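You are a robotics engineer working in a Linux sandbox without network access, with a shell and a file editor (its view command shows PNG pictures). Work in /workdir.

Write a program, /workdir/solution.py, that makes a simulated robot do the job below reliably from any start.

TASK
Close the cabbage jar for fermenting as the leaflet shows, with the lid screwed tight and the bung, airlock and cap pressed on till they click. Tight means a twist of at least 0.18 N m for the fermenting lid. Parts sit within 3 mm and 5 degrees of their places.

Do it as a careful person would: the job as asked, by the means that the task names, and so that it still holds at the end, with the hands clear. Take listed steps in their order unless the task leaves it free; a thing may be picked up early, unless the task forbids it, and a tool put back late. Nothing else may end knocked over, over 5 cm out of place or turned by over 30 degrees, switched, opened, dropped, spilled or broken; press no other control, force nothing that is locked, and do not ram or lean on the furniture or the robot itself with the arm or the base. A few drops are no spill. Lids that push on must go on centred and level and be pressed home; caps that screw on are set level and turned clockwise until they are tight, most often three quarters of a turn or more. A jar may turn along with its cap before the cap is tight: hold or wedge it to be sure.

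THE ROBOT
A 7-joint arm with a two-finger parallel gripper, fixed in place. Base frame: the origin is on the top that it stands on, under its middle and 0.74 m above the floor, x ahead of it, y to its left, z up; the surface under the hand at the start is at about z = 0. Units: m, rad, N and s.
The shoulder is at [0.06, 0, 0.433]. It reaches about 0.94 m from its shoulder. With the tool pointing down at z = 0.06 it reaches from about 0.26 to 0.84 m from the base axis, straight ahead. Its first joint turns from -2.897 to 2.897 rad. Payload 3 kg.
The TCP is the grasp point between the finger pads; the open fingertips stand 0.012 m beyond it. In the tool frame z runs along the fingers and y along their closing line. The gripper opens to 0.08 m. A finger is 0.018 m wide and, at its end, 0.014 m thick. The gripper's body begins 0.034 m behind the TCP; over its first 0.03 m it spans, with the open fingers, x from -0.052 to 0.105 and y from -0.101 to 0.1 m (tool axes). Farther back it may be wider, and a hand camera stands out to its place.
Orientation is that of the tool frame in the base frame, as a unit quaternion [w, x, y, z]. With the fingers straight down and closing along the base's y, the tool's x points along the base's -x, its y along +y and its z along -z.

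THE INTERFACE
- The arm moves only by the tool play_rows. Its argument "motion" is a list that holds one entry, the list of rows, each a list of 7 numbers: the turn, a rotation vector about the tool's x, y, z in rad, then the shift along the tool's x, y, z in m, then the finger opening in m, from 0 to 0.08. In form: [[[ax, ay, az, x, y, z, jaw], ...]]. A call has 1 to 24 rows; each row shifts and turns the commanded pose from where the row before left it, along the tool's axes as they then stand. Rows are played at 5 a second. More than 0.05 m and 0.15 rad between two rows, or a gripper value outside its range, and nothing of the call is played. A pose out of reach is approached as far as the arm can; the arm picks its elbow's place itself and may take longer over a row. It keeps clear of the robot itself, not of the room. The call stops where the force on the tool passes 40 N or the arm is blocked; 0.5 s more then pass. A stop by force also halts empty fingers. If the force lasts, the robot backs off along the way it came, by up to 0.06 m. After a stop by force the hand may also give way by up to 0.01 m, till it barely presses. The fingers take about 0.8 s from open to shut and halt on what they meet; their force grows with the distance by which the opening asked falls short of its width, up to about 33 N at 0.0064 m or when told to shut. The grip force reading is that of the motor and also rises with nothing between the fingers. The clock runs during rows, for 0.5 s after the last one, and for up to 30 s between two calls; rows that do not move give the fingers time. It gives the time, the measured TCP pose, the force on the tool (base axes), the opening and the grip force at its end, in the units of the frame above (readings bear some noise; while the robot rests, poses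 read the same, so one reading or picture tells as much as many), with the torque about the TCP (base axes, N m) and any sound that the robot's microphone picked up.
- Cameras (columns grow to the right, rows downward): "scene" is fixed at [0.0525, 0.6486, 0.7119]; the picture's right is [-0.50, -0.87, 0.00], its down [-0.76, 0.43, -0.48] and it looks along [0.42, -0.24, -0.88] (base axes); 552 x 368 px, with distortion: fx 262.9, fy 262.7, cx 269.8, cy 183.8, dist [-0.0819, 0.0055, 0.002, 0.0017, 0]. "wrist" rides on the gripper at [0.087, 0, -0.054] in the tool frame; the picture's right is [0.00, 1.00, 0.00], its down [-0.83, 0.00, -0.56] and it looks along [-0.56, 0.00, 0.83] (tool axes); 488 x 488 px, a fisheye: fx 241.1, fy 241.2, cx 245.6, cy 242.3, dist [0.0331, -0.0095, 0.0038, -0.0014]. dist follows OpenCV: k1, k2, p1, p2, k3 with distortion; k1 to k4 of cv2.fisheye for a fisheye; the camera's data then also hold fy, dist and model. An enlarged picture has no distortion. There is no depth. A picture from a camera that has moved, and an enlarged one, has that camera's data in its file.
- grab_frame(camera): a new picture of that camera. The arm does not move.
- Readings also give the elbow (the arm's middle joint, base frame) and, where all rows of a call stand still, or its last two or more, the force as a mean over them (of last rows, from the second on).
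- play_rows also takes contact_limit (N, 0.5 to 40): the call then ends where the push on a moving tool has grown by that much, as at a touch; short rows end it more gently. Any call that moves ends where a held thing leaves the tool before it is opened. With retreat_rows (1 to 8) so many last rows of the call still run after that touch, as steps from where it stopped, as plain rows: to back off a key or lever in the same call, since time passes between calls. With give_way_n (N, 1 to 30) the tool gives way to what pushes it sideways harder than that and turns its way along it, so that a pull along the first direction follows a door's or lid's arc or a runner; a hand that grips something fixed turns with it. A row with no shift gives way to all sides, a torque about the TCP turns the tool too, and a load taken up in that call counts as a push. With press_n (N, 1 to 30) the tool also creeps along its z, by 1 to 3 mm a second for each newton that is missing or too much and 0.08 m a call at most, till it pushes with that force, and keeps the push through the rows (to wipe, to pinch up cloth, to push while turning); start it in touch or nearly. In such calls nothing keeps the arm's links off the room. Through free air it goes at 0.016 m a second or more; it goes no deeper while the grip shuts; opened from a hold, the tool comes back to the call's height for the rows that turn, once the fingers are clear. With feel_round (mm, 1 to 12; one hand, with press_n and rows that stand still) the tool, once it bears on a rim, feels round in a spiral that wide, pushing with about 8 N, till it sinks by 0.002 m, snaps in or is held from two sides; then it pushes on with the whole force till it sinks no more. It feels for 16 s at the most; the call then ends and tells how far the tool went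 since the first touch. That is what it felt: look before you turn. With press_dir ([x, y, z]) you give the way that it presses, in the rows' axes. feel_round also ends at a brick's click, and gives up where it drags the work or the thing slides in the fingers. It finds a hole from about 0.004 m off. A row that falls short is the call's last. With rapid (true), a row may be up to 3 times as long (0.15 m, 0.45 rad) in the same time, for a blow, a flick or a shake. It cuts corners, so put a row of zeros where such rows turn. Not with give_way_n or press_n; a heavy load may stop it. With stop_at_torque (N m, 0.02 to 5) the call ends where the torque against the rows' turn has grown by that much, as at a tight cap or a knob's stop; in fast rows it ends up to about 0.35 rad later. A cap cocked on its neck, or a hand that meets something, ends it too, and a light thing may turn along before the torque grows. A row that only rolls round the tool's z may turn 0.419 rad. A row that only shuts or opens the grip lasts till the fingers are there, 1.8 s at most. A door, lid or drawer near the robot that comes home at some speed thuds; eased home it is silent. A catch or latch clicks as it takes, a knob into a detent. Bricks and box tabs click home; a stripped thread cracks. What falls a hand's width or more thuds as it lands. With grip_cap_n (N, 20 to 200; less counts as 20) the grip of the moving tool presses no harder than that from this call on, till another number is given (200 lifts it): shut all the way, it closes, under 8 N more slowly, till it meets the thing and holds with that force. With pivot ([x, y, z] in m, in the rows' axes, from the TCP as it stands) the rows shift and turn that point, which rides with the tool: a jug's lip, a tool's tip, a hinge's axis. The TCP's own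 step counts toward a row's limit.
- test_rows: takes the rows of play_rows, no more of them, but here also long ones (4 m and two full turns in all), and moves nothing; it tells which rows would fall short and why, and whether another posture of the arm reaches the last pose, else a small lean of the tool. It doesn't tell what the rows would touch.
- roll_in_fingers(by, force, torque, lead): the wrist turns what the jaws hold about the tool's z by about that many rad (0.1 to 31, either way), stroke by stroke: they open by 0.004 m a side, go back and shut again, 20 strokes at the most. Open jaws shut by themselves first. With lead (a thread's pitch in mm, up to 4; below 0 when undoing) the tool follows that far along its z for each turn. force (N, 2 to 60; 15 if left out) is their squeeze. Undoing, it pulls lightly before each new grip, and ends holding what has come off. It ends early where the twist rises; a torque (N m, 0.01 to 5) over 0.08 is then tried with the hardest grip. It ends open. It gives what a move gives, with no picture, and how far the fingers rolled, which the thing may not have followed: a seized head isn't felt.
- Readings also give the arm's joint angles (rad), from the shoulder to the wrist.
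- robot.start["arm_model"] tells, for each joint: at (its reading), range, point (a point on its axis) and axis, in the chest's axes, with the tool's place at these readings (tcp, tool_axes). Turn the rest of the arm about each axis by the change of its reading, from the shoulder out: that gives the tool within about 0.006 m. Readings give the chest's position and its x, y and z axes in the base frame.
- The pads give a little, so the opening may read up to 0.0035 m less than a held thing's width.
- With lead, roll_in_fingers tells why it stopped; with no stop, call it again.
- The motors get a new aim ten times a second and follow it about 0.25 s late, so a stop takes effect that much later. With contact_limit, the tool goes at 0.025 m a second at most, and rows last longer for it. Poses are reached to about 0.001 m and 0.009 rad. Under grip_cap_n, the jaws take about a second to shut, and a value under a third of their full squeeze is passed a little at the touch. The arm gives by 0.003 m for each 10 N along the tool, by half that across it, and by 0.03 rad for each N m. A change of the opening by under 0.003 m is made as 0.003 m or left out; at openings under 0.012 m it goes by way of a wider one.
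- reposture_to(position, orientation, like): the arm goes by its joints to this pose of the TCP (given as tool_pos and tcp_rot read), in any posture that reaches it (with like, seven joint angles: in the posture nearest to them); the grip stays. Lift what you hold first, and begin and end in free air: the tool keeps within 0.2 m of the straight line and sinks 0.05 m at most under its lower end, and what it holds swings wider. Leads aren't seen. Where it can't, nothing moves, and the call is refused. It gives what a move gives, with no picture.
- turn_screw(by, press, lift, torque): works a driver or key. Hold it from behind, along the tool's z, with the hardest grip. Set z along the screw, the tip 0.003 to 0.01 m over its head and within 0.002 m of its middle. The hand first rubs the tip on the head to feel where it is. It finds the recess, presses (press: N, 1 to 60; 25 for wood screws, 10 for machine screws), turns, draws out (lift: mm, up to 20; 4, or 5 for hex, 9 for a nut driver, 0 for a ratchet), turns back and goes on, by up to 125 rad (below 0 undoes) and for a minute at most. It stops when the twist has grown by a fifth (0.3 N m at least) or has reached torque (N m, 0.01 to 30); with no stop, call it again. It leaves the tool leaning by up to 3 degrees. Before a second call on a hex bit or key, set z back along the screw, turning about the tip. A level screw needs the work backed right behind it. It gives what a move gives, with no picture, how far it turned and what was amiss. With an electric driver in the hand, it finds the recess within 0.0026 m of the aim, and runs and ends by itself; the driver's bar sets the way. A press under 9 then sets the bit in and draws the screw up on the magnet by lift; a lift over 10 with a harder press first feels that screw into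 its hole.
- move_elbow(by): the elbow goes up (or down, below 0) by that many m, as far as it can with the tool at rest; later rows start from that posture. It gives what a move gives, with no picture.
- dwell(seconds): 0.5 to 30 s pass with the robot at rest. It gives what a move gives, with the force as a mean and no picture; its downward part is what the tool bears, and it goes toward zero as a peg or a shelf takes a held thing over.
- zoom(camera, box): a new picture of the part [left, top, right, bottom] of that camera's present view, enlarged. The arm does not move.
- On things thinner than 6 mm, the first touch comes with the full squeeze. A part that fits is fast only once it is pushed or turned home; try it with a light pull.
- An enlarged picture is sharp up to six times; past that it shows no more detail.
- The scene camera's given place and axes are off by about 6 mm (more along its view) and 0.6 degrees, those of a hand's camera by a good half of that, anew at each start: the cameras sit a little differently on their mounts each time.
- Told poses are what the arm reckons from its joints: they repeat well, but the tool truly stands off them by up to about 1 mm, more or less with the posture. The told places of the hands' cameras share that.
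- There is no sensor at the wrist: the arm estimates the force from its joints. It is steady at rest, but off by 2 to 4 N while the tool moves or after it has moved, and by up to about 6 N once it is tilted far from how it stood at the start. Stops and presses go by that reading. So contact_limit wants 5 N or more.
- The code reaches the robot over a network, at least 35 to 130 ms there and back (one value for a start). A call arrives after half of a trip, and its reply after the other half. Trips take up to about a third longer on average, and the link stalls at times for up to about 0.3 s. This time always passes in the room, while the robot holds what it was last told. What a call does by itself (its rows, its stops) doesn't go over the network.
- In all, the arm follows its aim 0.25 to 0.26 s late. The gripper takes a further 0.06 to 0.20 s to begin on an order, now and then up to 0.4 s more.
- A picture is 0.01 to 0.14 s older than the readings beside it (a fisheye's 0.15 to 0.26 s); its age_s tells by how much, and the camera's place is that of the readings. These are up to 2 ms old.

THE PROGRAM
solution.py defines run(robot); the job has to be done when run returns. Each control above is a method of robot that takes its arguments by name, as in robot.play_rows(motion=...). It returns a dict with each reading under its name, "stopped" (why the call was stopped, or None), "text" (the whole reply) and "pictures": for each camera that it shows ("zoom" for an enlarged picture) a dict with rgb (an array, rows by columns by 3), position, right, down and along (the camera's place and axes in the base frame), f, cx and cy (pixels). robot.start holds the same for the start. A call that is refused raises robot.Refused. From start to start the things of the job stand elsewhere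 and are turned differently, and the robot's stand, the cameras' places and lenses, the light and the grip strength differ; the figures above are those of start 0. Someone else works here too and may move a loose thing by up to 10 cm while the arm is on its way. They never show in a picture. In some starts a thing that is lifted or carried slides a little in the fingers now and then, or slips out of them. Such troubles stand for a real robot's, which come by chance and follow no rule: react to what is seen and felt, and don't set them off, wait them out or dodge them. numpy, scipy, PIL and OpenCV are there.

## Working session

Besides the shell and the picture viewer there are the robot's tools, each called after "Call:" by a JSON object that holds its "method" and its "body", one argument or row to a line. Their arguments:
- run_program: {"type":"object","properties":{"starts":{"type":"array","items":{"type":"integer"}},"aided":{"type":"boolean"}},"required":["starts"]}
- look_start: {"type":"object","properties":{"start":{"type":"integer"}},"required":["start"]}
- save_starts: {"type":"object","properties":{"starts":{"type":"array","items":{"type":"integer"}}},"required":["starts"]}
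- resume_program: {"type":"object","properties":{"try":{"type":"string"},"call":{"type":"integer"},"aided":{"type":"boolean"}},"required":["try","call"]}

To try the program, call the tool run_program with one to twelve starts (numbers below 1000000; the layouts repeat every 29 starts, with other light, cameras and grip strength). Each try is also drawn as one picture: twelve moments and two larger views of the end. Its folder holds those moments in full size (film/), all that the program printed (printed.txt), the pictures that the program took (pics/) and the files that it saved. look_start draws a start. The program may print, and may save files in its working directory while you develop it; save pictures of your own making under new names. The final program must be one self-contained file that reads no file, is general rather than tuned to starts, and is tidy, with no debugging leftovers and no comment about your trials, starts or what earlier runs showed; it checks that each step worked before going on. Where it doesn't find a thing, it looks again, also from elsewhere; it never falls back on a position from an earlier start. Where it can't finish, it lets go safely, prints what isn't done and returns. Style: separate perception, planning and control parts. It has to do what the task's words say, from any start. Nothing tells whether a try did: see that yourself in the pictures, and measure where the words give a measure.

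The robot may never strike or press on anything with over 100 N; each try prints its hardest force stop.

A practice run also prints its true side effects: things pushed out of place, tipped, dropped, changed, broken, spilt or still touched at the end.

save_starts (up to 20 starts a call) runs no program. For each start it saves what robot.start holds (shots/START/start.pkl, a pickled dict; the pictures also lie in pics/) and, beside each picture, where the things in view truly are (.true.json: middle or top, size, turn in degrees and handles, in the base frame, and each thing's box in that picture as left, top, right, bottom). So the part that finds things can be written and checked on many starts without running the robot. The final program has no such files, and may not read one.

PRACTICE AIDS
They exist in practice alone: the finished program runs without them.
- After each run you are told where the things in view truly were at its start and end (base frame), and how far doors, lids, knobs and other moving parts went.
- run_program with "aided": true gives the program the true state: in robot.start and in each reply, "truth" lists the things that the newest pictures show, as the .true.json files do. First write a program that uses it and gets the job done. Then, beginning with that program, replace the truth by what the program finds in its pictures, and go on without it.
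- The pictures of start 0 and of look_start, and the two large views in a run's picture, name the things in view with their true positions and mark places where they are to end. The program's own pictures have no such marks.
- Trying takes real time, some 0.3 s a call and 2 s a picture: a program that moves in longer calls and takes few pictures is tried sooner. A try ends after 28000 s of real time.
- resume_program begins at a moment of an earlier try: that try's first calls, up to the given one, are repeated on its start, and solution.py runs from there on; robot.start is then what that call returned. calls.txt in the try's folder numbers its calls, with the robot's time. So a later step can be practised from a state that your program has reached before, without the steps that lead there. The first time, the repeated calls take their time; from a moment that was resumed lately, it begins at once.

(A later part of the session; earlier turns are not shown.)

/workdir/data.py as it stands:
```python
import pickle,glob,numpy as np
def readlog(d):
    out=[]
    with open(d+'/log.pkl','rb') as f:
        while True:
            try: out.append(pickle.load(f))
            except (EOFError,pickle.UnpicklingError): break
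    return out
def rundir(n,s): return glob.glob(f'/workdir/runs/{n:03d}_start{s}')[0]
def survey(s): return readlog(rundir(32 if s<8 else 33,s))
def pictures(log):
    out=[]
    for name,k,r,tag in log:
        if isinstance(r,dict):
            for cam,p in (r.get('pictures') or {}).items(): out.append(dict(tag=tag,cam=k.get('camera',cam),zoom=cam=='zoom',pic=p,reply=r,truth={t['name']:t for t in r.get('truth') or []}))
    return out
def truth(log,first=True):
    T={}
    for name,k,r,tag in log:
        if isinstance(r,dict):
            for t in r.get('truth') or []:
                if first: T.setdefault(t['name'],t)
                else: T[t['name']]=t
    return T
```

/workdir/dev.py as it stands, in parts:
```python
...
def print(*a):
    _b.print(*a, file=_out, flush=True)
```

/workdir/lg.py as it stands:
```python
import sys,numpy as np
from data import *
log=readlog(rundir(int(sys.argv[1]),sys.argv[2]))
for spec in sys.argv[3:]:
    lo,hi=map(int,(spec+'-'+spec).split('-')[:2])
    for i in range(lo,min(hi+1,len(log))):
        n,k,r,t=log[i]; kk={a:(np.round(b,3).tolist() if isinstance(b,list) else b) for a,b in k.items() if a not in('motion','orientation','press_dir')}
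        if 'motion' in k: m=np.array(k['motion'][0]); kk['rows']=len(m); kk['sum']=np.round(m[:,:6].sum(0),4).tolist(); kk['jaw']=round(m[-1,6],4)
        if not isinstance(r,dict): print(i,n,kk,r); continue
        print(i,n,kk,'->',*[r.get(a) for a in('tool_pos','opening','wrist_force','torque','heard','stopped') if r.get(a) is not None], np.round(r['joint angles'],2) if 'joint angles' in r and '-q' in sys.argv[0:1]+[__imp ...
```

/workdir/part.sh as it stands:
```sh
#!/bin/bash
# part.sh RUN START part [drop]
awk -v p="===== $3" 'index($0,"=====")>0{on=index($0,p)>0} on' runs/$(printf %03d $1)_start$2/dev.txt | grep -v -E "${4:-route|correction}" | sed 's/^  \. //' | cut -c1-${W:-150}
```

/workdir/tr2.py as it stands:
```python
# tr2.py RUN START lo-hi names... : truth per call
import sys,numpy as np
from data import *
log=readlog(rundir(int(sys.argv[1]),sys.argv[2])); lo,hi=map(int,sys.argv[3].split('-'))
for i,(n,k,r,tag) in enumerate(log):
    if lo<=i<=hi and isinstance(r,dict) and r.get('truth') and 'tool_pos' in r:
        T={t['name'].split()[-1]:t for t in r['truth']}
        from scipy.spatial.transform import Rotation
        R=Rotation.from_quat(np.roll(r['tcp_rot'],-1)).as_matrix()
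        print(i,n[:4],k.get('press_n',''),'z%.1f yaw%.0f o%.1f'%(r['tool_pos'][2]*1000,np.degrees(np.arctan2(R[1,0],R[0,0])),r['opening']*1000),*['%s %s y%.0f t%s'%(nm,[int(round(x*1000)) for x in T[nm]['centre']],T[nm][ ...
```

```bash
cd /workdir && W=210 ./part.sh 76 19 bung | cut -c1-210 | head -60; python lg.py 76 19 335-362 | cut -c1-260; python tr2.py 76 19 320-365 lid bung
```

```text
312 ===== bung
321 close look bung <e0.94 c0.98 s1.00> 0.0<e0.94 c0.98 s1.00> 1.1<e0.41 c0.70 s1.00> 1.1<e0.37 c0.76 s1.00> 1.1<e0.36 c0.73 s1.00> 1.6<e0.43 c0.79 s1.00> 1.6<e0.28 c0.74 s1.00> 1.6<e0.30 c0.79 s1.00>
325 gripped bung 0.0217 3.1 [0.0005 -0.0001 0.0005]
333 in hand bung <e0.78 c0.79 s0.83> shift [0.19 0.23 -0.03] turn [-0.17 0.19 0.05]
337 at mouth [0.76 0.11 12.03] 0.003437
340 pressed 10 [-0.87 0.06 7.03] [-4.5, 0.1, 6.3] False
341 pressed 15 [-1.07 0.16 2.53] [-5.8, -0.3, 2.3] False
342 pressed 20 [0.03 -0.94 0.63] [-7.4, 1.5, 21.7] False
344 eased [0.03 -0.94 0.63] [-2.1, -2.5, 2.6]
344 lowered [-0.04 -0.99 0.63] [-2.1, -2.5, 2.6] False
348 in hand bung <e0.71 c0.52 s1.00> shift [1.87 1.71 1.15] turn [-0.06 -0.25 0.02]
351 settled [0.1 -0.05 0.1]
353 gripped again [-1.42 -1.19 -1.52] 0.0245 5.2 [-1.4, -3.5, -1.0]
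354 turned -0.2 [0.23 -0.19 1.79] [-0.7, -1.4, -2.0] 3.5 True
363 on jar bung <e0.61 c0.96 s1.00> (-0.2 -0.1 0.8 | 0.3 0.4 57.3)
335 play_rows {'rows': 1, 'sum': [0.0, 0.0, -0.0, 0.0008, -0.0002, 0.0031], 'jaw': np.float64(0.0215)} -> [0.3306, -0.0309, 0.2074] 0.0234 [-1.7, -1.1, -0.4] [0.26, -0.17, 0.05]  
336 play_rows {'rows': 1, 'sum': [0.0, 0.0, -0.0, 0.0008, 0.0001, 0.0031], 'jaw': np.float64(0.0215)} -> [0.3298, -0.0307, 0.2037] 0.0234 [-1.6, -0.2, -0.6] [0.2, -0.27, 0.03]  
337 play_rows {'rows': 1, 'sum': [0.0, 0.0, -0.0, 0.0008, -0.0002, 0.0022], 'jaw': np.float64(0.0215)} -> [0.331, -0.0307, 0.2017] 0.0234 [-0.9, -0.5, -1.0] [0.25, -0.17, 0.18]  
338 play_rows {'contact_limit': 10, 'rows': 12, 'sum': [0.0, 0.0, -0.0, 0.0015, 0.0004, 0.0054], 'jaw': np.float64(0.0215)} -> [0.3304, -0.0308, 0.1984] 0.0231 [-2.2, 0.3, 3.0] [0.06, 0.02, 0.01]  
339 play_rows {'rows': 1, 'sum': [0.0, 0.0, 0.0, 0.0, 0.0, 0.0], 'jaw': np.float64(0.0)} -> [0.3303, -0.0308, 0.1982] 0.0224 [-2.5, 0.3, 3.5] [0.07, 0.02, 0.01]  
340 play_rows {'press_n': 10, 'rows': 8, 'sum': [0.0, 0.0, 0.0, 0.0, 0.0, 0.0], 'jaw': np.float64(0.0)} -> [0.3293, -0.0308, 0.1967] 0.0224 [-4.5, 0.1, 6.3] [0.19, 0.08, -0.06]  
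341 play_rows {'press_n': 15, 'rows': 8, 'sum': [0.0, 0.0, 0.0, 0.0, 0.0, 0.0], 'jaw': np.float64(0.0)} -> [0.3291, -0.0307, 0.1922] 0.0224 [-5.8, -0.3, 2.3] [0.43, 0.03, 0.11]  
342 play_rows {'press_n': 20, 'rows': 8, 'sum': [0.0, 0.0, 0.0, 0.0, 0.0, 0.0], 'jaw': np.float64(0.0)} -> [0.3302, -0.0318, 0.1903] 0.0224 [-7.4, 1.5, 21.7] [0.18, 0.04, 0.15]  
343 play_rows {'press_n': 4, 'rows': 8, 'sum': [0.0, 0.0, 0.0, 0.0, 0.0, 0.0], 'jaw': np.float64(0.0)} -> [0.3302, -0.0317, 0.1903] 0.0224 [-2.7, -2.3, 1.9] [0.01, 0.05, 0.15]  
344 play_rows {'rows': 1, 'sum': [0.0, 0.0, 0.0, -0.0002, -0.0, -0.0005], 'jaw': np.float64(0.0)} -> [0.3302, -0.0318, 0.1903] 0.0224 [-2.1, -2.5, 2.6] [0.05, -0.06, 0.09]  
345 play_rows {'rows': 1, 'sum': [0.0, 0.0, 0.0, 0.0, 0.0, 0.0], 'jaw': np.float64(0.041)} -> [0.3301, -0.0319, 0.1903] 0.0413 [-1.3, 0.7, -1.2] [0.01, -0.09, 0.06]  
346 play_rows {'rows': 1, 'sum': [-0.0029, -0.0019, -0.0025, -0.0017, -0.0006, -0.0026], 'jaw': np.float64(0.041)} -> [0.3309, -0.0299, 0.1922] 0.0413 [-1.6, -0.4, -2.4] [0.13, -0.35, -0.04]  
347 dwell {'seconds': 0.5} -> [0.3308, -0.03, 0.1921] 0.0413 [-1.6, -0.4, -2.3] [0.14, -0.35, -0.04]  
348 zoom {'camera': 'wrist', 'box': [160, 221, 328, 389]} ->  
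349 play_rows {'rows': 1, 'sum': [-0.0021, -0.0013, -0.0019, 0.002, 0.0018, 0.0011], 'jaw': np.float64(0.041)} -> [0.3296, -0.0319, 0.1905] 0.0413 [-1.3, -0.5, -1.8] [0.14, -0.14, -0.01]  
350 play_rows {'rows': 1, 'sum': [0.01, 0.0017, 0.0053, 0.0003, -0.0001, -0.0], 'jaw': np.float64(0.041)} -> [0.3294, -0.0317, 0.1905] 0.0413 [-1.3, -0.4, -1.3] [0.16, -0.2, -0.02]  
351 play_rows {'rows': 1, 'sum': [-0.0021, -0.0013, -0.0019, 0.0004, -0.0001, -0.0001], 'jaw': np.float64(0.041)} -> [0.3301, -0.0323, 0.1903] 0.0413 [-1.0, -0.7, -2.2] [0.15, -0.1, -0.17]  
352 play_rows {'rows': 1, 'sum': [0.0, 0.0, 0.0, 0.0, 0.0, 0.0], 'jaw': np.float64(0.0232)} -> [0.3304, -0.0317, 0.1921] 0.0245 [-2.4, -3.7, -0.6] [0.21, 0.06, -0.01] snap stopped in row 1: the force on the tool passed its limit at 387 N (the readings are from
353 play_rows {'rows': 1, 'sum': [0.0, 0.0, 0.0, 0.0, 0.0, 0.0], 'jaw': np.float64(0.0232)} -> [0.3306, -0.0309, 0.1923] 0.0245 [-1.4, -3.5, -1.0] [0.15, 0.01, -0.01]  
354 play_rows {'rows': 2, 'sum': [-0.0558, -0.0003, -0.1892, 0.0009, 0.0012, -0.0003], 'jaw': np.float64(0.0232)} -> [0.3304, -0.0324, 0.1922] 0.0241 [-0.7, -1.4, -2.0] [0.24, 0.03, 0.01]  
355 play_rows {'rows': 1, 'sum': [0.0, 0.0, 0.0, 0.0, 0.0, 0.0], 'jaw': np.float64(0.037)} -> [0.3304, -0.0324, 0.1922] 0.0371 [-0.2, 0.3, -2.0] [0.24, 0.03, 0.01]  
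356 play_rows {'rows': 2, 'sum': [0.0, 0.0, 0.0, -0.0071, -0.0001, -0.0225], 'jaw': np.float64(0.037)} -> [0.3303, -0.0321, 0.2156] 0.0371 [-0.8, -0.1, -1.4] [0.31, -0.23, -0.36]  
357 play_rows {'rows': 5, 'sum': [0.0, 0.0, 0.0, -0.0168, -0.0184, -0.1438], 'jaw': np.float64(0.037)} -> [0.3611, -0.0411, 0.3587] 0.0371 [0.2, -0.7, -2.8] [0.27, -0.04, -0.28]  
358 reposture_to {'position': [0.33, -0.03, 0.343], 'like': [0.289, -0.893, -0.475, 3.002, -0.432, 1.018, -1.356]} -> [0.33, -0.0302, 0.3434] 0.0371 [0.4, -1.4, 0.3] [0.26, -0.08, 0.0]  
359 dwell {'seconds': 0.5} -> [0.33, -0.0302, 0.3434] 0.0371 [0.3, -1.3, 0.3] [0.22, -0.12, -0.01]  
360 zoom {'camera': 'wrist', 'box': [197, 137, 292, 233]} ->  
361 reposture_to {'position': [0.33, -0.03, 0.343], 'like': [0.289, -0.893, -0.475, 3.002, -0.432, 1.018, 1.786]} -> [0.3304, -0.0303, 0.3433] 0.0371 [0.4, -0.7, -0.5] [0.19, 0.03, 0.0]  
362 dwell {'seconds': 0.5} -> [0.3304, -0.0303, 0.3434] 0.0371 [0.4, -0.8, -0.6] [0.2, 0.05, 0.0]  
320 dwel  z79.9 yaw-45 o40.9 lid [329, -32, 151] y122 t0 bung [202, -117, 11] y105 t0 
322 play  z58.2 yaw-45 o40.9 lid [329, -32, 151] y122 t0 bung [202, -117, 11] y105 t0 
323 play  z34.5 yaw-45 o40.9 lid [329, -32, 151] y122 t0 bung [202, -117, 11] y105 t0 
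324 play  z27.6 yaw-45 o40.9 lid [329, -32, 151] y122 t0 bung [202, -117, 11] y105 t0 
325 play  z27.4 yaw-45 o21.7 lid [329, -32, 151] y122 t0 bung [203, -117, 11] y106 t0 
326 play  z79.5 yaw-45 o21.7 lid [329, -32, 151] y122 t0 bung [214, -128, 63] y106 t0 
327 play  z278.3 yaw-45 o21.7 lid [329, -32, 151] y122 t0 bung [298, -202, 261] y106 t0 
328 repo  z257.6 yaw-60 o21.7 lid [329, -32, 151] y122 t0 bung [338, -33, 240] y91 t0 
330 play  z236.7 yaw-60 o21.7 lid [329, -32, 151] y122 t0 bung [334, -32, 219] y91 t0 
331 play  z214.6 yaw-60 o22.4 lid [329, -32, 151] y122 t0 bung [329, -31, 197] y91 t0 
332 dwel  z214.5 yaw-60 o23.4 lid [329, -32, 151] y122 t0 bung [329, -31, 197] y91 t0 
334 play  z210.4 yaw-60 o23.4 lid [329, -32, 151] y122 t0 bung [329, -31, 193] y91 t0 
335 play  z207.4 yaw-60 o23.4 lid [329, -32, 151] y122 t0 bung [330, -31, 190] y91 t0 
336 play  z203.7 yaw-60 o23.4 lid [329, -32, 151] y122 t0 bung [329, -31, 186] y91 t0 
337 play  z201.7 yaw-60 o23.4 lid [329, -32, 151] y122 t0 bung [330, -30, 184] y91 t0 
338 play  z198.4 yaw-60 o23.1 lid [329, -32, 151] y122 t0 bung [330, -31, 181] y94 t7 
339 play  z198.2 yaw-60 o22.4 lid [329, -32, 151] y122 t0 bung [330, -31, 181] y94 t7 
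340 play 10 z196.7 yaw-60 o22.4 lid [329, -32, 151] y122 t0 bung [329, -31, 179] y94 t7 
341 play 15 z192.2 yaw-60 o22.4 lid [329, -32, 151] y122 t0 bung [329, -31, 175] y94 t7 
342 play 20 z190.3 yaw-60 o22.4 lid [329, -32, 151] y122 t0 bung [329, -31, 173] y95 t0 
343 play 4 z190.3 yaw-60 o22.4 lid [329, -32, 151] y122 t0 bung [329, -31, 173] y95 t0 
344 play  z190.3 yaw-60 o22.4 lid [329, -32, 151] y122 t0 bung [329, -31, 173] y96 t0 
345 play  z190.3 yaw-60 o41.3 lid [329, -32, 151] y122 t0 bung [329, -31, 173] y96 t0 
346 play  z192.2 yaw-60 o41.3 lid [329, -32, 151] y122 t0 bung [329, -31, 173] y96 t0 
347 dwel  z192.1 yaw-60 o41.3 lid [329, -32, 151] y122 t0 bung [329, -31, 173] y96 t0 
349 play  z190.5 yaw-60 o41.3 lid [329, -32, 151] y122 t0 bung [329, -31, 173] y96 t0 
350 play  z190.5 yaw-60 o41.3 lid [329, -32, 151] y122 t0 bung [329, -31, 173] y96 t0 
351 play  z190.3 yaw-60 o41.3 lid [329, -32, 151] y122 t0 bung [329, -31, 173] y96 t0 
352 play  z192.1 yaw-60 o24.5 lid [329, -32, 151] y122 t0 bung [329, -32, 174] y115 t2 snap
353 play  z192.3 yaw-60 o24.5 lid [329, -31, 151] y122 t0 bung [330, -31, 174] y115 t2 
354 play  z192.2 yaw-49 o24.1 lid [329, -32, 151] y122 t0 bung [329, -32, 174] y118 t1 
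355 play  z192.2 yaw-49 o37.1 lid [329, -32, 151] y122 t0 bung [329, -32, 174] y118 t1 
356 play  z215.6 yaw-49 o37.1 lid [329, -32, 151] y122 t0 bung [329, -32, 174] y118 t1 
357 play  z358.7 yaw-49 o37.1 lid [329, -32, 151] y122 t0 bung [329, -32, 174] y118 t1 
358 repo  z343.4 yaw-90 o37.1 lid [329, -32, 151] y122 t0 bung [329, -32, 174] y118 t1 
359 dwel  z343.4 yaw-90 o37.1 lid [329, -32, 151] y122 t0 bung [329, -32, 174] y118 t1 
361 repo  z343.3 yaw90 o37.1 lid [329, -32, 151] y122 t0 bung [329, -32, 174] y118 t1 
362 dwel  z343.4 yaw90 o37.1 lid [329, -32, 151] y122 t0 bung [329, -32, 174] y118 t1 
364 repo  z380.6 yaw100 o37.1 lid [329, -32, 151] y122 t0 bung [329, -32, 174] y118 t1 
365 repo  z344.9 yaw120 o37.1 lid [329, -32, 151] y122 t0 bung [329, -32, 174] y118 t1 
```

```bash
cd /workdir && grep -v "^  \. [0-9]* route" runs/076_start19/dev.txt | cut -c1-200 | head -90; cat part.sh; cat runs/075_start19/calls.txt | sed -n 250,330p | cut -c1-150
```

```text
  . 25 calibrated 3 6 [np.float64(0.16081144852019363), np.float64(0.1619674256338971)]
  . 25 neck <e0.67 c0.00 s1.00> (-0.2 -0.3 -0.5 | 0.0 0.0 57.3)
  . 25 holder (330.1 -30.4 0.5 | 0.0 0.0 57.3) [0.0008 0.0004 0.0001 -0.0035 -0.0006 0.0027]
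  . 25 clutter False <e0.72 c0.60 s0.85> (920.2 124.1 125.0 | 0.0 0.0 57.3)
  . 25 clutter False <e0.80 c0.47 s0.75> (923.5 127.2 125.0 | 0.0 0.0 57.3)
  . 25 located follower disc <e0.87 c0.99 s1.00> (253.4 162.3 0.0 | 0.0 0.0 57.3) 1
  . 25 located weight <e0.91 c0.69 s1.00> (307.3 336.8 0.0 | 0.0 0.0 57.3) 1
  . 25 located rim seal <e0.94 c0.97 s1.00> (358.8 111.4 0.0 | 0.0 0.0 57.3) 1
  . 25 located lid <e0.92 c0.56 s1.00> (561.2 218.1 0.0 | 0.0 0.0 57.3) 1
  . 25 located bung <e0.78 c0.85 s1.00> (202.3 -117.8 -0.0 | 0.0 0.0 57.3) 1
  . 25 located airlock <e0.68 c0.47 s1.00> (-19.8 -358.6 17.0 | 28.3 -49.8 0.0) 1
  . 25 located bell <e0.90 c0.83 s1.00> (430.8 -55.4 -0.0 | 0.0 0.0 57.3) 1
  . 25 located cap <e0.93 c0.81 s1.00> (299.3 -163.1 0.0 | 0.0 0.0 57.3) 1
  . 25 ===== follower disc
  . 33 close look follower disc <e0.91 c0.80 s1.00> 0.0<e0.91 c0.80 s1.00>
  . 33 correction 0.00023 0 0.04235
  . 37 gripped follower disc 0.0109 44 [0.0003 -0.0005 -0.0003]
  . 45 in hand follower disc <e0.93 c0.76 s0.91> shift [1.34 0.19 5.97] turn [0.06 0.16 -0.01]
  . 49 at mouth [-0.83 -0.19 55.03] 0.006194
  . 52 lowered [-0.73 0.11 0.93] [-1.1, -0.8, -0.4] False
  . 62 neck <e0.51 c0.00 s1.00> (-0.2 -0.4 -0.4 | 0.0 0.0 57.3)
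  . 62 on jar follower disc <e0.85 c0.87 s1.00> (0.2 1.4 0.4 | -0.2 -0.1 57.3)
  . 62 ===== weight
  . 70 close look weight <e0.96 c0.11 s1.00> 0.0<e0.96 c0.11 s1.00>
  . 70 correction 0.0009765 0 0.05
  . 74 gripped weight 0.0273 44 [0 -0.0003 -0.0002]
  . 82 in hand weight <e0.97 c0.31 s0.86> shift [0.28 0.12 -0.99] turn [0.09 0.34 -0.02]
  . 86 at mouth [0.13 -0.31 50.67] 0.002575
  . 89 lowered [-0.27 -0.81 0.17] [0.4, -1.0, -1.8] False
  . 99 neck <e0.55 c0.00 s1.00> (-0.2 -0.4 -0.2 | 0.0 0.0 57.3)
  . 99 on jar weight <e0.86 c0.73 s1.00> (-0.2 1.9 0.3 | -0.0 -0.2 57.3)
weight: the weight does not sit right on the jar
  . 106 neck <e0.53 c0.00 s1.00> (-0.1 -0.2 -0.1 | 0.0 0.0 57.3)
  . 106 on jar weight <e0.87 c0.72 s1.00> (0.0 1.9 0.4 | -0.1 -0.1 57.3)
  . 114 gripped weight 0.0273 43.4 [0.0003 -0.0001 0.001]
  . 129 neck <e0.48 c0.00 s1.00> (-0.1 -0.2 -0.2 | 0.0 0.0 57.3)
  . 129 on jar weight <e0.86 c0.73 s1.00> (-0.1 1.5 -0.1 | 0.0 -0.0 57.3)
  . 129 ===== rim seal
  . 137 close look rim seal <e1.00 c0.98 s1.00> 0.0<e1.00 c0.98 s1.00> 3.1<e0.61 c0.83 s1.00>
  . 137 groove -0.002877 0.787
  . 137 correction 0.0007445 0 0.02687
  . 141 gripped rim seal 0.0084 43.9 [0.0007 -0.0004 -0.0004]
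  . 149 in hand rim seal <e0.92 c0.98 s0.71> shift [-0.36 0.9 -0.83] turn [0 -0.38 -0.13]
  . 153 at mouth [-0.36 0.39 10.53] 0.00292
  . 154 lowered [-0.16 0.29 8.13] [-0.6, -2.3, 0.0] False
  . 155 lowered [-0.16 0.29 7.83] [-0.2, -1.6, -0.6] False
  . 159 in hand rim seal <e0.92 c0.97 s0.72> shift [0.06 -0.04 -0.05] turn [0.09 0.04 0.02]
  . 163 at mouth [0.14 -0.15 10.75] 0.005167
  . 164 lowered [0.24 -0.45 7.56] [-0.6, 0.3, 0.0] False
  . 165 lowered [0.23 -0.25 7.36] [-0.7, 0.7, 0.1] False
  . 169 in hand rim seal <e0.92 c0.97 s0.72> shift [0.04 -0.01 -0.08] turn [0.11 0.07 0.01]
  . 173 at mouth [0.09 -0.36 10.33] 0.006667
  . 174 lowered [-0.41 -0.46 0.93] [-0.4, -0.5, 1.0] False
  . 183 on jar rim seal <e0.93 c0.95 s1.00> (-0.3 0.1 -0.0 | -0.1 -0.2 57.3)
  . 183 ===== lid
  . 192 close look lid <e0.92 c0.86 s1.00> 0.0<e0.92 c0.86 s1.00>
  . 192 correction 0.001573 0 0.05
  . 196 gripped lid 0.0437 43.9 [-0.0002 0.0001 -0.0005]
lid: it slipped out of the fingers
  . 202 located lid <e0.96 c0.46 s1.00> (562.5 228.3 -0.0 | 0.0 0.0 57.3) 1
  . 210 close look lid <e0.91 c0.86 s1.00> 0.0<e0.91 c0.86 s1.00>
  . 210 correction 0.001126 0 0.05
  . 214 gripped lid 0.0441 43.4 [0.0009 -0.0004 0.0004]
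lid: it slipped out of the fingers
  . 221 located lid <e0.93 c0.49 s1.00> (583.5 221.7 0.0 | 0.0 0.0 57.3) 1
  . 229 close look lid <e0.90 c0.86 s1.00> 0.0<e0.90 c0.86 s1.00>
  . 229 correction 0.001102 0 0.05
  . 233 gripped lid 0.043 44.2 [0.0003 -0.0004 -0.0005]
  . 241 in hand lid <e0.90 c0.71 s0.89> shift [-0.82 0.15 3.65] turn [0.07 -0.76 0.01]
  . 245 at mouth [-0.39 -0.25 23.77] 0.003636
  . 246 lowered [-1.39 -0.35 8.07] [-2.2, -0.3, -2.5] False
  . 250 in hand lid <e0.90 c0.72 s0.91> shift [0.05 0.34 3.2] turn [0.04 -0.24 0.01]
  . 253 settled [0.33 0.18 -0.01]
  . 254 gripped again [0.4 0 0.11] 0.043 44.1 [-0.7, 0.5, -1.1]
  . 255 twist 1.576  6.866 [0.43, -0.31, -0.01] [-2.7, 0.1, -0.9] 0.043
  . 259 in hand lid <e0.93 c0.71 s0.90> shift [-0.16 -1.2 1.91] turn [0.38 -0.08 0.08]
  . 261 settled [0.01 0.21 0.41]
  . 262 gripped again [-0.01 -0.15 0.4] 0.043 43.7 [0.9, 0.6, -1.2]
  . 263 twist 1.575  5.82 [0.36, -0.13, 0.1] [-0.1, 2.2, -0.7] 0.043
  . 267 in hand lid <e0.93 c0.72 s0.89> shift [-0.37 -1.11 2.05] turn [0.56 -0.01 0.12]
  . 271 settled [0.15 -0.27 0.35]
  . 272 gripped again [0.15 -0.27 0.35] 0.043 43.6 [-0.6, -0.6, -0.2]
  . 273 twist 1.571  4.042 [-0.07, -0.13, -0.08] [-0.1, -2.9, -0.5] 0.043
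  . 277 in hand lid <e0.93 c0.69 s0.89> shift [-1 -1.12 1.76] turn [-0.17 -0.07 -0.04]
  . 278 settled [0.15 -0.21 0.01]
  . 279 gripped again [0.12 -0.12 -0.1] 0.043 43.6 [0.6, 1.8, -1.6]
  . 280 twist 1.566  2.902 [0.25, -0.14, -0.02] [-0.6, -4.7, 1.9] 0.043
  . 284 in hand lid <e0.92 c0.71 s0.90> shift [-0.38 -0.94 2.08] turn [0.35 -0.3 0.08]
  . 286 settled [0.16 -0.08 -0.09]
  . 287 gripped again [0.02 -0.05 -0.11] 0.043 44.1 [0.8, 0.2, 0.1]
#!/bin/bash
# part.sh RUN START part [drop]
awk -v p="===== $3" 'index($0,"=====")>0{on=index($0,p)>0} on' runs/$(printf %03d $1)_start$2/dev.txt | grep -v -E "${4:-route|correction}" | sed 's/^  \. //' | cut -c1-${W:-150}
250 419.2 s dwell
251 419.3 s grab_frame
252 422.3 s play_rows
253 423.6 s play_rows
254 424.7 s dwell
255 424.8 s zoom
256 427.1 s play_rows
257 428.7 s play_rows
258 429.6 s play_rows
259 430.8 s play_rows
260 432.2 s play_rows
261 434.7 s play_rows
262 436.5 s reposture_to
263 436.6 s test_rows
264 437.5 s play_rows
265 438.5 s play_rows
266 439.5 s dwell
267 439.6 s zoom
268 440.6 s play_rows
269 441.4 s play_rows
270 442.1 s play_rows
271 442.9 s play_rows
272 445.7 s play_rows
273 446.6 s play_rows
274 448.8 s play_rows
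275 451.0 s play_rows
276 453.1 s play_rows
277 455.3 s play_rows
278 457.5 s play_rows
279 458.3 s play_rows
280 459.3 s play_rows
281 460.0 s play_rows
282 461.1 s dwell
283 461.2 s zoom
284 462.1 s play_rows
285 463.1 s play_rows
286 464.6 s play_rows
287 466.9 s reposture_to
288 468.0 s dwell
289 468.1 s zoom
290 473.3 s reposture_to
291 474.3 s dwell
292 474.4 s zoom
293 478.5 s reposture_to
294 479.6 s dwell
295 479.6 s grab_frame
296 490.3 s reposture_to
297 490.4 s test_rows
298 491.5 s dwell
299 491.5 s grab_frame
300 493.4 s play_rows
301 494.4 s play_rows
302 495.5 s dwell
303 495.5 s zoom
304 498.3 s play_rows
305 503.1 s reposture_to
306 504.1 s dwell
307 504.2 s grab_frame
308 515.8 s reposture_to
309 515.9 s test_rows
310 517.0 s dwell
311 517.0 s grab_frame
312 519.0 s play_rows
313 520.0 s play_rows
314 521.0 s dwell
315 521.1 s zoom
316 523.9 s play_rows
317 528.7 s reposture_to
318 529.7 s dwell
319 529.8 s grab_frame
320 538.7 s reposture_to
321 539.8 s dwell
322 539.9 s grab_frame
323 554.1 s reposture_to
324 555.2 s dwell
325 555.2 s grab_frame
326 579.2 s play_rows
327 581.3 s reposture_to
328 582.4 s dwell
329 582.4 s grab_frame
330 597.0 s reposture_to
```

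```bash
cd /workdir && cat stops.py; cat > t64.py <<'E'
import sys,glob,numpy as np
from data import *
for run in map(int,sys.argv[1:]):
  for d in sorted(glob.glob('runs/%03d_start*'%int(run))):
    try: log=readlog(d)
    except Exception as e: continue
    T={};prev=None
    for i,(n,k,r,tag) in enumerate(log):
        if not isinstance(r,dict): continue
        old=dict(T)
        for t in r.get('truth') or []: T[t['name'].split()[-1]]=t
        if 'snap' in str(r.get('heard')) and 'bung' in T and 'lid' in T and 'bung' in old and T['bung']['centre'][2]>0.16 and ('airlock' not in T or T['airlock']['centre'][2]<0.1):
            rel=lambda T:(T['bung']['yaw']-T['lid']['yaw']+45)%90-45
            rows=np.array(k.get('motion',[[[0]*7]])[0])
            print(d[5:],i,'rel %.0f -> %.0f'%(rel(old),rel(T)),'press',k.get('press_n'),'turn %.2f'%rows[:,2].sum(),'jaw %.4f'%rows[-1,6],'grasp',r['grasp_force'],(r['stopped'] or '')[:70])
E
python t64.py $(seq 60 76) 2>&1 | tail -90
```

```text
import sys,glob
from data import *
for run in sys.argv[1:]:
  for d in sorted(glob.glob('runs/%03d_start*'%int(run))):
    for i,(n,k,r,tag) in enumerate(readlog(d)):
        if isinstance(r,dict) and ('passed its limit' in (r.get('stopped') or '') or 'blocked' in (r.get('stopped') or '')): print(d[5:],i,n,{a:b for a,b in k.items() if a in('press_n','stop_at_torque','contact_limit')},r['stopped'][:75],r['tool_pos'],tag[:30])
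063_start10 325 rel -22 -> 0 press None turn -0.22 jaw 0.0232 grasp 5.1 
063_start11 254 rel -26 -> -7 press None turn -0.20 jaw 0.0232 grasp 5.9 
063_start2 247 rel -23 -> -8 press None turn -0.19 jaw 0.0232 grasp 8.8 
063_start9 236 rel -7 -> -7 press 25 turn 0.00 jaw 0.0000 grasp 36.0 
064_start29 217 rel -10 -> -6 press 25 turn 0.00 jaw 0.0000 grasp 31.6 
064_start30 218 rel -1 -> -1 press 20 turn 0.00 jaw 0.0000 grasp 41.3 
064_start33 263 rel -30 -> -9 press None turn -0.20 jaw 0.0232 grasp 0.7 stopped in row 2: the held thing left the tool; the commanded pose is 
064_start34 314 rel -4 -> -4 press 25 turn 0.00 jaw 0.0000 grasp 33.6 
064_start35 318 rel -29 -> -12 press None turn -0.20 jaw 0.0232 grasp 0.3 
064_start36 306 rel -30 -> -10 press None turn -0.21 jaw 0.0232 grasp 6.4 
064_start37 452 rel -31 -> -20 press None turn -0.20 jaw 0.0232 grasp 7.0 
064_start37 454 rel -20 -> -11 press None turn 0.00 jaw 0.0370 grasp 0.1 
065_start37 343 rel -21 -> -10 press None turn -0.21 jaw 0.0232 grasp 0.3 
065_start38 253 rel -23 -> -8 press None turn -0.20 jaw 0.0232 grasp 26.6 
065_start40 295 rel 2 -> 2 press 20 turn 0.00 jaw 0.0000 grasp 26.7 
065_start41 235 rel 4 -> 4 press 20 turn 0.00 jaw 0.0000 grasp 26.5 
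066_start31 225 rel -7 -> -7 press 20 turn 0.00 jaw 0.0000 grasp 26.1 
066_start39 269 rel -24 -> -2 press None turn -0.23 jaw 0.0232 grasp 5.5 
066_start42 242 rel -26 -> -6 press None turn -0.20 jaw 0.0232 grasp 2.9 
066_start43 251 rel -29 -> -8 press None turn -0.20 jaw 0.0232 grasp 5.2 
066_start58 248 rel -27 -> -5 press None turn -0.20 jaw 0.0232 grasp 4.0 
066_start59 219 rel 0 -> 0 press 20 turn 0.00 jaw 0.0000 grasp 35.0 
066_start62 317 rel -28 -> -8 press None turn -0.20 jaw 0.0232 grasp 6.6 
072_start61 290 rel -28 -> -6 press None turn -0.20 jaw 0.0232 grasp 31.1 
072_start63 364 rel -24 -> -8 press None turn -0.20 jaw 0.0232 grasp 33.3 
072_start64 235 rel -28 -> -8 press None turn -0.20 jaw 0.0232 grasp 4.3 
072_start65 244 rel -23 -> -1 press None turn -0.20 jaw 0.0232 grasp 9.6 
072_start66 229 rel -28 -> -11 press None turn -0.20 jaw 0.0232 grasp 0.3 
072_start67 223 rel -24 -> -7 press None turn -0.20 jaw 0.0232 grasp 37.8 
072_start68 367 rel -23 -> -1 press None turn -0.22 jaw 0.0232 grasp 6.4 
072_start69 319 rel -29 -> -9 press None turn -0.21 jaw 0.0232 grasp 6.3 
074_start70 253 rel -21 -> -3 press None turn -0.20 jaw 0.0232 grasp 7.3 
074_start71 231 rel -23 -> -4 press None turn -0.20 jaw 0.0232 grasp 38.7 stopped in row 2: the held thing left the tool; the commanded pose is 
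074_start72 226 rel -1 -> -1 press 20 turn 0.00 jaw 0.0000 grasp 34.1 
074_start87 272 rel -28 -> -6 press None turn -0.20 jaw 0.0232 grasp 3.9 
074_start88 239 rel -32 -> -12 press None turn -0.20 jaw 0.0232 grasp 2.7 
074_start89 242 rel -22 -> -1 press None turn -0.20 jaw 0.0232 grasp 26.1 
076_start19 352 rel -26 -> -7 press None turn 0.00 jaw 0.0232 grasp 5.2 stopped in row 1: the force on the tool passed its limit at 387 N (the
```

```bash
cd /workdir && cat > t65.py <<'E'
import sys,glob,re
for d in sorted(glob.glob('runs/*_start*')):
    try: t=open(d+'/calls.txt').read()
    except Exception: continue
    for l in t.split('\n'):
        if 'passed its limit' in l: print(d[5:],l[:140])
E
python t65.py | tail -40; head -5 runs/076_start19/calls.txt; grep -n "^35[0-4]" runs/076_start19/calls.txt; python - <<'E'
from data import *
log=readlog('runs/076_start19')
print(log[352][2]['text'])
E
```

```text
1 3.2 s reposture_to
2 4.2 s dwell
3 4.3 s grab_frame
4 6.7 s reposture_to
5 7.8 s dwell
350:350 574.3 s play_rows
351:351 575.1 s play_rows
352:352 576.4 s play_rows
353:353 577.7 s play_rows
354:354 578.6 s play_rows
time: 576.4
tool_pos: [0.3304, -0.0317, 0.1921]
tcp_rot: [-0.078, 0.856, -0.494, -0.131]
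wrist_force: [-2.4, -3.7, -0.6]
mean force: [-1.35, -0.21, -1.55]
torque: [0.21, 0.06, -0.01]
opening: 0.0245
grasp_force: 5.2
joint angles: [0.054, -0.129, -0.241, 2.974, 0.41, 0.529, -2.656]
elbow: [0.0999, -0.018, 0.7571]
joints allow a turn about the tool's z of: [4.712, -1.047]
chest position: [0.0001, -0.0001, 0.4329]
chest axes: [[1.0, 0.0, 0.0], [0.0, 1.0, 0.0], [0.0, 0.0, 1.0]]
heard: snap
stops so far: 1, the hardest at 387 N
stopped in row 1: the force on the tool passed its limit at 387 N (the readings are from after the stop); the commanded pose is now the measured one
```

```bash
cd /workdir && timeout 550 python stops.py $(seq 30 75) 2>&1 | cut -c1-200 | tail -50
```

```text
Traceback (most recent call last):
  File "/workdir/stops.py", line 5, in <module>
    for i,(n,k,r,tag) in enumerate(readlog(d)):
                                   ~~~~~~~^^^
  File "/workdir/data.py", line 4, in readlog
    with open(d+'/log.pkl','rb') as f:
         ~~~~^^^^^^^^^^^^^^^^^^^
FileNotFoundError: [Errno 2] No such file or directory: 'runs/030_start13/log.pkl'
```

```bash
cd /workdir && W=230 ./part.sh 76 20 lid zzz | sed -n '1,14p;28,70p'; python lg.py 76 20 256-268 | cut -c1-300
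```

```text
178 ===== lid
178 route [cost 2.67 goal [414. 153.  42.] yaw -150 tilt 17 tw 0.0 direct q [ 0.4 -0.1 -0.   2.4 -0.   1.2 -0.1]] (-1, -1)
186 close look lid <e0.94 c1.00 s1.00> 0.0<e0.94 c1.00 s1.00>
186 correction 0.00152 0 0.05
190 gripped lid 0.0437 45 [0.0005 0.0001 0.0001]
191 route [cost 3.84 goal [294. -67. 172.] yaw -165 tilt 17 tw 1.6 direct q [-0.2 -0.6 -0.   2.7 -0.1  1.2 -0.4]] (-2, -4)
198 in hand lid <e0.90 c0.76 s0.89> shift [0.54 0.4 -0.04] turn [-0.33 0.12 -0.1]
202 at mouth [0.17 0.41 23.07] 0.002937
203 lowered [-0.53 0.41 7.57] [-3.3, 2.2, -0.4] False
204 twist 1.564  6.375 [-0.07, 0.25, 0.0] [-1.3, 2.8, 2.1] 0.0437
208 in hand lid <e0.88 c0.80 s0.89> shift [-0.05 0.55 2.49] turn [-0.17 0.12 -0.05]
209 settled [0.32 -0.13 -0.03]
210 gripped again [0.32 -0.13 -0.03] 0.0437 45 [1.1, -0.7, 0.0]
211 twist 1.561  5.006 [-0.01, 0.19, 0.14] [0.1, -1.2, 2.4] 0.0437
247 settled [0.13 0.08 0.26]
248 gripped again [-0.19 -0.21 0.17] 0.0437 44.8 [1.5, -0.7, -1.5]
249 twist 1.568  0.003508 [-0.16, 0.06, 0.01] [2.5, -0.3, 4.8] 0.0437
253 in hand lid <e0.86 c0.82 s0.89> shift [0.53 0.01 2.33] turn [-0.21 0.21 -0.06]
256 settled [-0.23 0.13 0.37]
257 gripped again [-0.34 -0.21 0.34] 0.0437 44.9 [-0.8, -2.6, -0.8]
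258 twist 0.2004 stopped in row 4: the torque grew by the -0.06077 [-0.11, 0.02, -0.3] [-2.2, 0.7, -2.2] 0.0436
259 twist 0.004139 stopped in row 3: the torque grew by the -0.06072 [0.7, -0.03, -0.29] [-0.9, -2.1, -1.3] 0.0436
260 route [cost 1.29 goal [332. -78. 343.] yaw -90 tilt 0 tw 0.0 direct q [ 0.2 -0.8 -0.5  3.  -0.4  1.  -1.5]] (-1, -1)
262 route [cost 1.89 goal [ 409. -100.  343.] yaw -90 tilt 0 tw 0.0 direct q [-0.3 -0.4  0.   2.8  0.   0.8 -1.8]] (-1, -1)
262 route [cost 2.17 goal [ 409. -100.  343.] yaw -90 tilt 0 tw 0.0 direct q [ 0.4 -0.6 -0.7  2.8 -0.5  0.9 -1.5]] (-1, -1)
262 route [cost 2.64 goal [ 448. -111.  343.] yaw -90 tilt 0 tw 0.0 direct q [-1.  -0.4  0.8  2.6  0.4  0.8 -2.1]] (-1, -1)
lid: the hand finds no clear way
263 route [cost 1.29 goal [332. -78. 343.] yaw -90 tilt 0 tw 0.0 direct q [ 0.2 -0.8 -0.5  3.  -0.4  1.  -1.5]] (-1, -1)
263 route [cost 1.89 goal [ 409. -100.  343.] yaw -90 tilt 0 tw 0.0 direct q [-0.3 -0.4  0.   2.8  0.   0.8 -1.8]] (-1, -1)
263 route [cost 2.17 goal [ 409. -100.  343.] yaw -90 tilt 0 tw 0.0 direct q [ 0.4 -0.6 -0.7  2.8 -0.5  0.9 -1.5]] (-1, -1)
263 route [cost 2.64 goal [ 448. -111.  343.] yaw -90 tilt 0 tw 0.0 direct q [-1.  -0.4  0.8  2.6  0.4  0.8 -2.1]] (-1, -1)
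lid: the hand finds no clear way
264 route [cost 1.29 goal [332. -78. 343.] yaw -90 tilt 0 tw 0.0 direct q [ 0.2 -0.8 -0.5  3.  -0.4  1.  -1.5]] (-1, -1)
264 route [cost 1.89 goal [ 409. -100.  343.] yaw -90 tilt 0 tw 0.0 direct q [-0.3 -0.4  0.   2.8  0.   0.8 -1.8]] (-1, -1)
264 route [cost 2.17 goal [ 409. -100.  343.] yaw -90 tilt 0 tw 0.0 direct q [ 0.4 -0.6 -0.7  2.8 -0.5  0.9 -1.5]] (-1, -1)
264 route [cost 2.64 goal [ 448. -111.  343.] yaw -90 tilt 0 tw 0.0 direct q [-1.  -0.4  0.8  2.6  0.4  0.8 -2.1]] (-1, -1)
lid: the hand finds no clear way
265 route [cost 1.29 goal [332. -78. 343.] yaw -90 tilt 0 tw 0.0 direct q [ 0.2 -0.8 -0.5  3.  -0.4  1.  -1.5]] (-1, -1)
265 route [cost 1.89 goal [ 409. -100.  343.] yaw -90 tilt 0 tw 0.0 direct q [-0.3 -0.4  0.   2.8  0.   0.8 -1.8]] (-1, -1)
265 route [cost 2.17 goal [ 409. -100.  343.] yaw -90 tilt 0 tw 0.0 direct q [ 0.4 -0.6 -0.7  2.8 -0.5  0.9 -1.5]] (-1, -1)
265 route [cost 2.64 goal [ 448. -111.  343.] yaw -90 tilt 0 tw 0.0 direct q [-1.  -0.4  0.8  2.6  0.4  0.8 -2.1]] (-1, -1)
lid: the hand finds no clear way
266 route [cost 1.29 goal [332. -78. 343.] yaw -90 tilt 0 tw 0.0 direct q [ 0.2 -0.8 -0.5  3.  -0.4  1.  -1.5]] (-1, -1)
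266 route [cost 1.89 goal [ 409. -100.  343.] yaw -90 tilt 0 tw 0.0 direct q [-0.3 -0.4  0.   2.8  0.   0.8 -1.8]] (-1, -1)
266 route [cost 2.17 goal [ 409. -100.  343.] yaw -90 tilt 0 tw 0.0 direct q [ 0.4 -0.6 -0.7  2.8 -0.5  0.9 -1.5]] (-1, -1)
266 route [cost 2.64 goal [ 448. -111.  343.] yaw -90 tilt 0 tw 0.0 direct q [-1.  -0.4  0.8  2.6  0.4  0.8 -2.1]] (-1, -1)
lid: the hand finds no clear way
267 route [cost 1.29 goal [332. -78. 343.] yaw -90 tilt 0 tw 0.0 direct q [ 0.2 -0.8 -0.5  3.  -0.4  1.  -1.5]] (-1, -1)
267 route [cost 1.89 goal [ 409. -100.  343.] yaw -90 tilt 0 tw 0.0 direct q [-0.3 -0.4  0.   2.8  0.   0.8 -1.8]] (-1, -1)
267 route [cost 2.17 goal [ 409. -100.  343.] yaw -90 tilt 0 tw 0.0 direct q [ 0.4 -0.6 -0.7  2.8 -0.5  0.9 -1.5]] (-1, -1)
267 route [cost 2.64 goal [ 448. -111.  343.] yaw -90 tilt 0 tw 0.0 direct q [-1.  -0.4  0.8  2.6  0.4  0.8 -2.1]] (-1, -1)
lid: the hand finds no clear way
Stopped: the lid could not be put on. Not done: lid, bung, airlock, bell, cap.
268 cpu 102.5
256 play_rows {'rows': 1, 'sum': [0.0023, -0.0024, 0.0011, -0.0001, 0.0005, 0.0002], 'jaw': np.float64(0.06)} -> [0.2933, -0.0663, 0.1721] 0.0598 [-0.1, -1.9, -1.3] [0.21, 0.11, -0.14]  
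257 play_rows {'rows': 1, 'sum': [0.0, 0.0, 0.0, 0.0, 0.0, 0.0], 'jaw': np.float64(0.0)} -> [0.2935, -0.0666, 0.1721] 0.0437 [-0.8, -2.6, -0.8] [0.23, 0.06, -0.19]  
258 play_rows {'stop_at_torque': 0.4, 'rows': 16, 'sum': [-0.4653, 0.0127, 1.5015, -0.0003, 0.0002, 0.0017], 'jaw': np.float64(0.0)} -> [0.2936, -0.0668, 0.1721] 0.0436 [-2.2, 0.7, -2.2] [-0.11, 0.02, -0.3] stopped in row 4: the torque grew by the amount asked; the commanded pose is now the measured
259 play_rows {'stop_at_torque': 0.5, 'rows': 24, 'sum': [-0.2775, 0.0039, 0.8986, -0.0001, 0.0004, 0.0015], 'jaw': np.float64(0.0)} -> [0.2937, -0.0668, 0.1721] 0.0436 [-0.9, -2.1, -1.3] [0.7, -0.03, -0.29] stopped in row 3: the torque grew by the amount asked; the commanded pose is now the measure
260 play_rows {'rows': 1, 'sum': [0.0, 0.0, 0.0, 0.0, 0.0, 0.0], 'jaw': np.float64(0.056)} -> [0.2937, -0.0668, 0.172] 0.0556 [-1.9, -1.2, -1.1] [0.26, 0.0, -0.14]  
261 play_rows {'rows': 3, 'sum': [0.0, 0.0, 0.0, 0.0111, -0.0002, -0.0359], 'jaw': np.float64(0.056)} -> [0.2939, -0.0665, 0.2095] 0.0556 [-0.7, -1.1, -1.9] [0.33, -0.13, -0.21]  
262 play_rows {'rows': 6, 'sum': [0.0, 0.0, 0.0, 0.005, -0.0115, -0.1689], 'jaw': np.float64(0.056)} -> [0.3395, -0.0745, 0.373] 0.0556 [1.2, -0.3, -2.0] [0.11, 0.3, -0.17]  
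263 play_rows {'rows': 1, 'sum': [0.0, 0.0, 0.0, 0.0, 0.0, 0.0], 'jaw': np.float64(0.056)} -> [0.3396, -0.0745, 0.3729] 0.0556 [1.4, -0.2, -2.0] [0.1, 0.3, -0.19]  
264 play_rows {'rows': 1, 'sum': [0.0, 0.0, 0.0, 0.0, 0.0, 0.0], 'jaw': np.float64(0.056)} -> [0.3396, -0.0745, 0.3729] 0.0556 [1.3, -0.2, -2.2] [0.09, 0.3, -0.2]  
265 play_rows {'rows': 1, 'sum': [0.0, 0.0, 0.0, 0.0, 0.0, 0.0], 'jaw': np.float64(0.056)} -> [0.3396, -0.0745, 0.3729] 0.0556 [1.3, 0.0, -2.1] [0.08, 0.3, -0.19]  
266 play_rows {'rows': 1, 'sum': [0.0, 0.0, 0.0, 0.0, 0.0, 0.0], 'jaw': np.float64(0.056)} -> [0.3396, -0.0745, 0.3729] 0.0556 [1.4, -0.2, -2.1] [0.09, 0.31, -0.2]  
267 play_rows {'rows': 1, 'sum': [0.0, 0.0, 0.0, 0.0, 0.0, 0.0], 'jaw': np.float64(0.056)} -> [0.3396, -0.0745, 0.3729] 0.0556 [1.3, 0.0, -2.1] [0.07, 0.3, -0.18]  
268 play_rows {'rows': 1, 'sum': [0.0, 0.0, 0.0, 0.0, 0.0, 0.0], 'jaw': np.float64(0.056)} -> [0.3396, -0.0745, 0.3729] 0.0556 [1.4, -0.1, -2.3] [0.09, 0.32, -0.19]  
```

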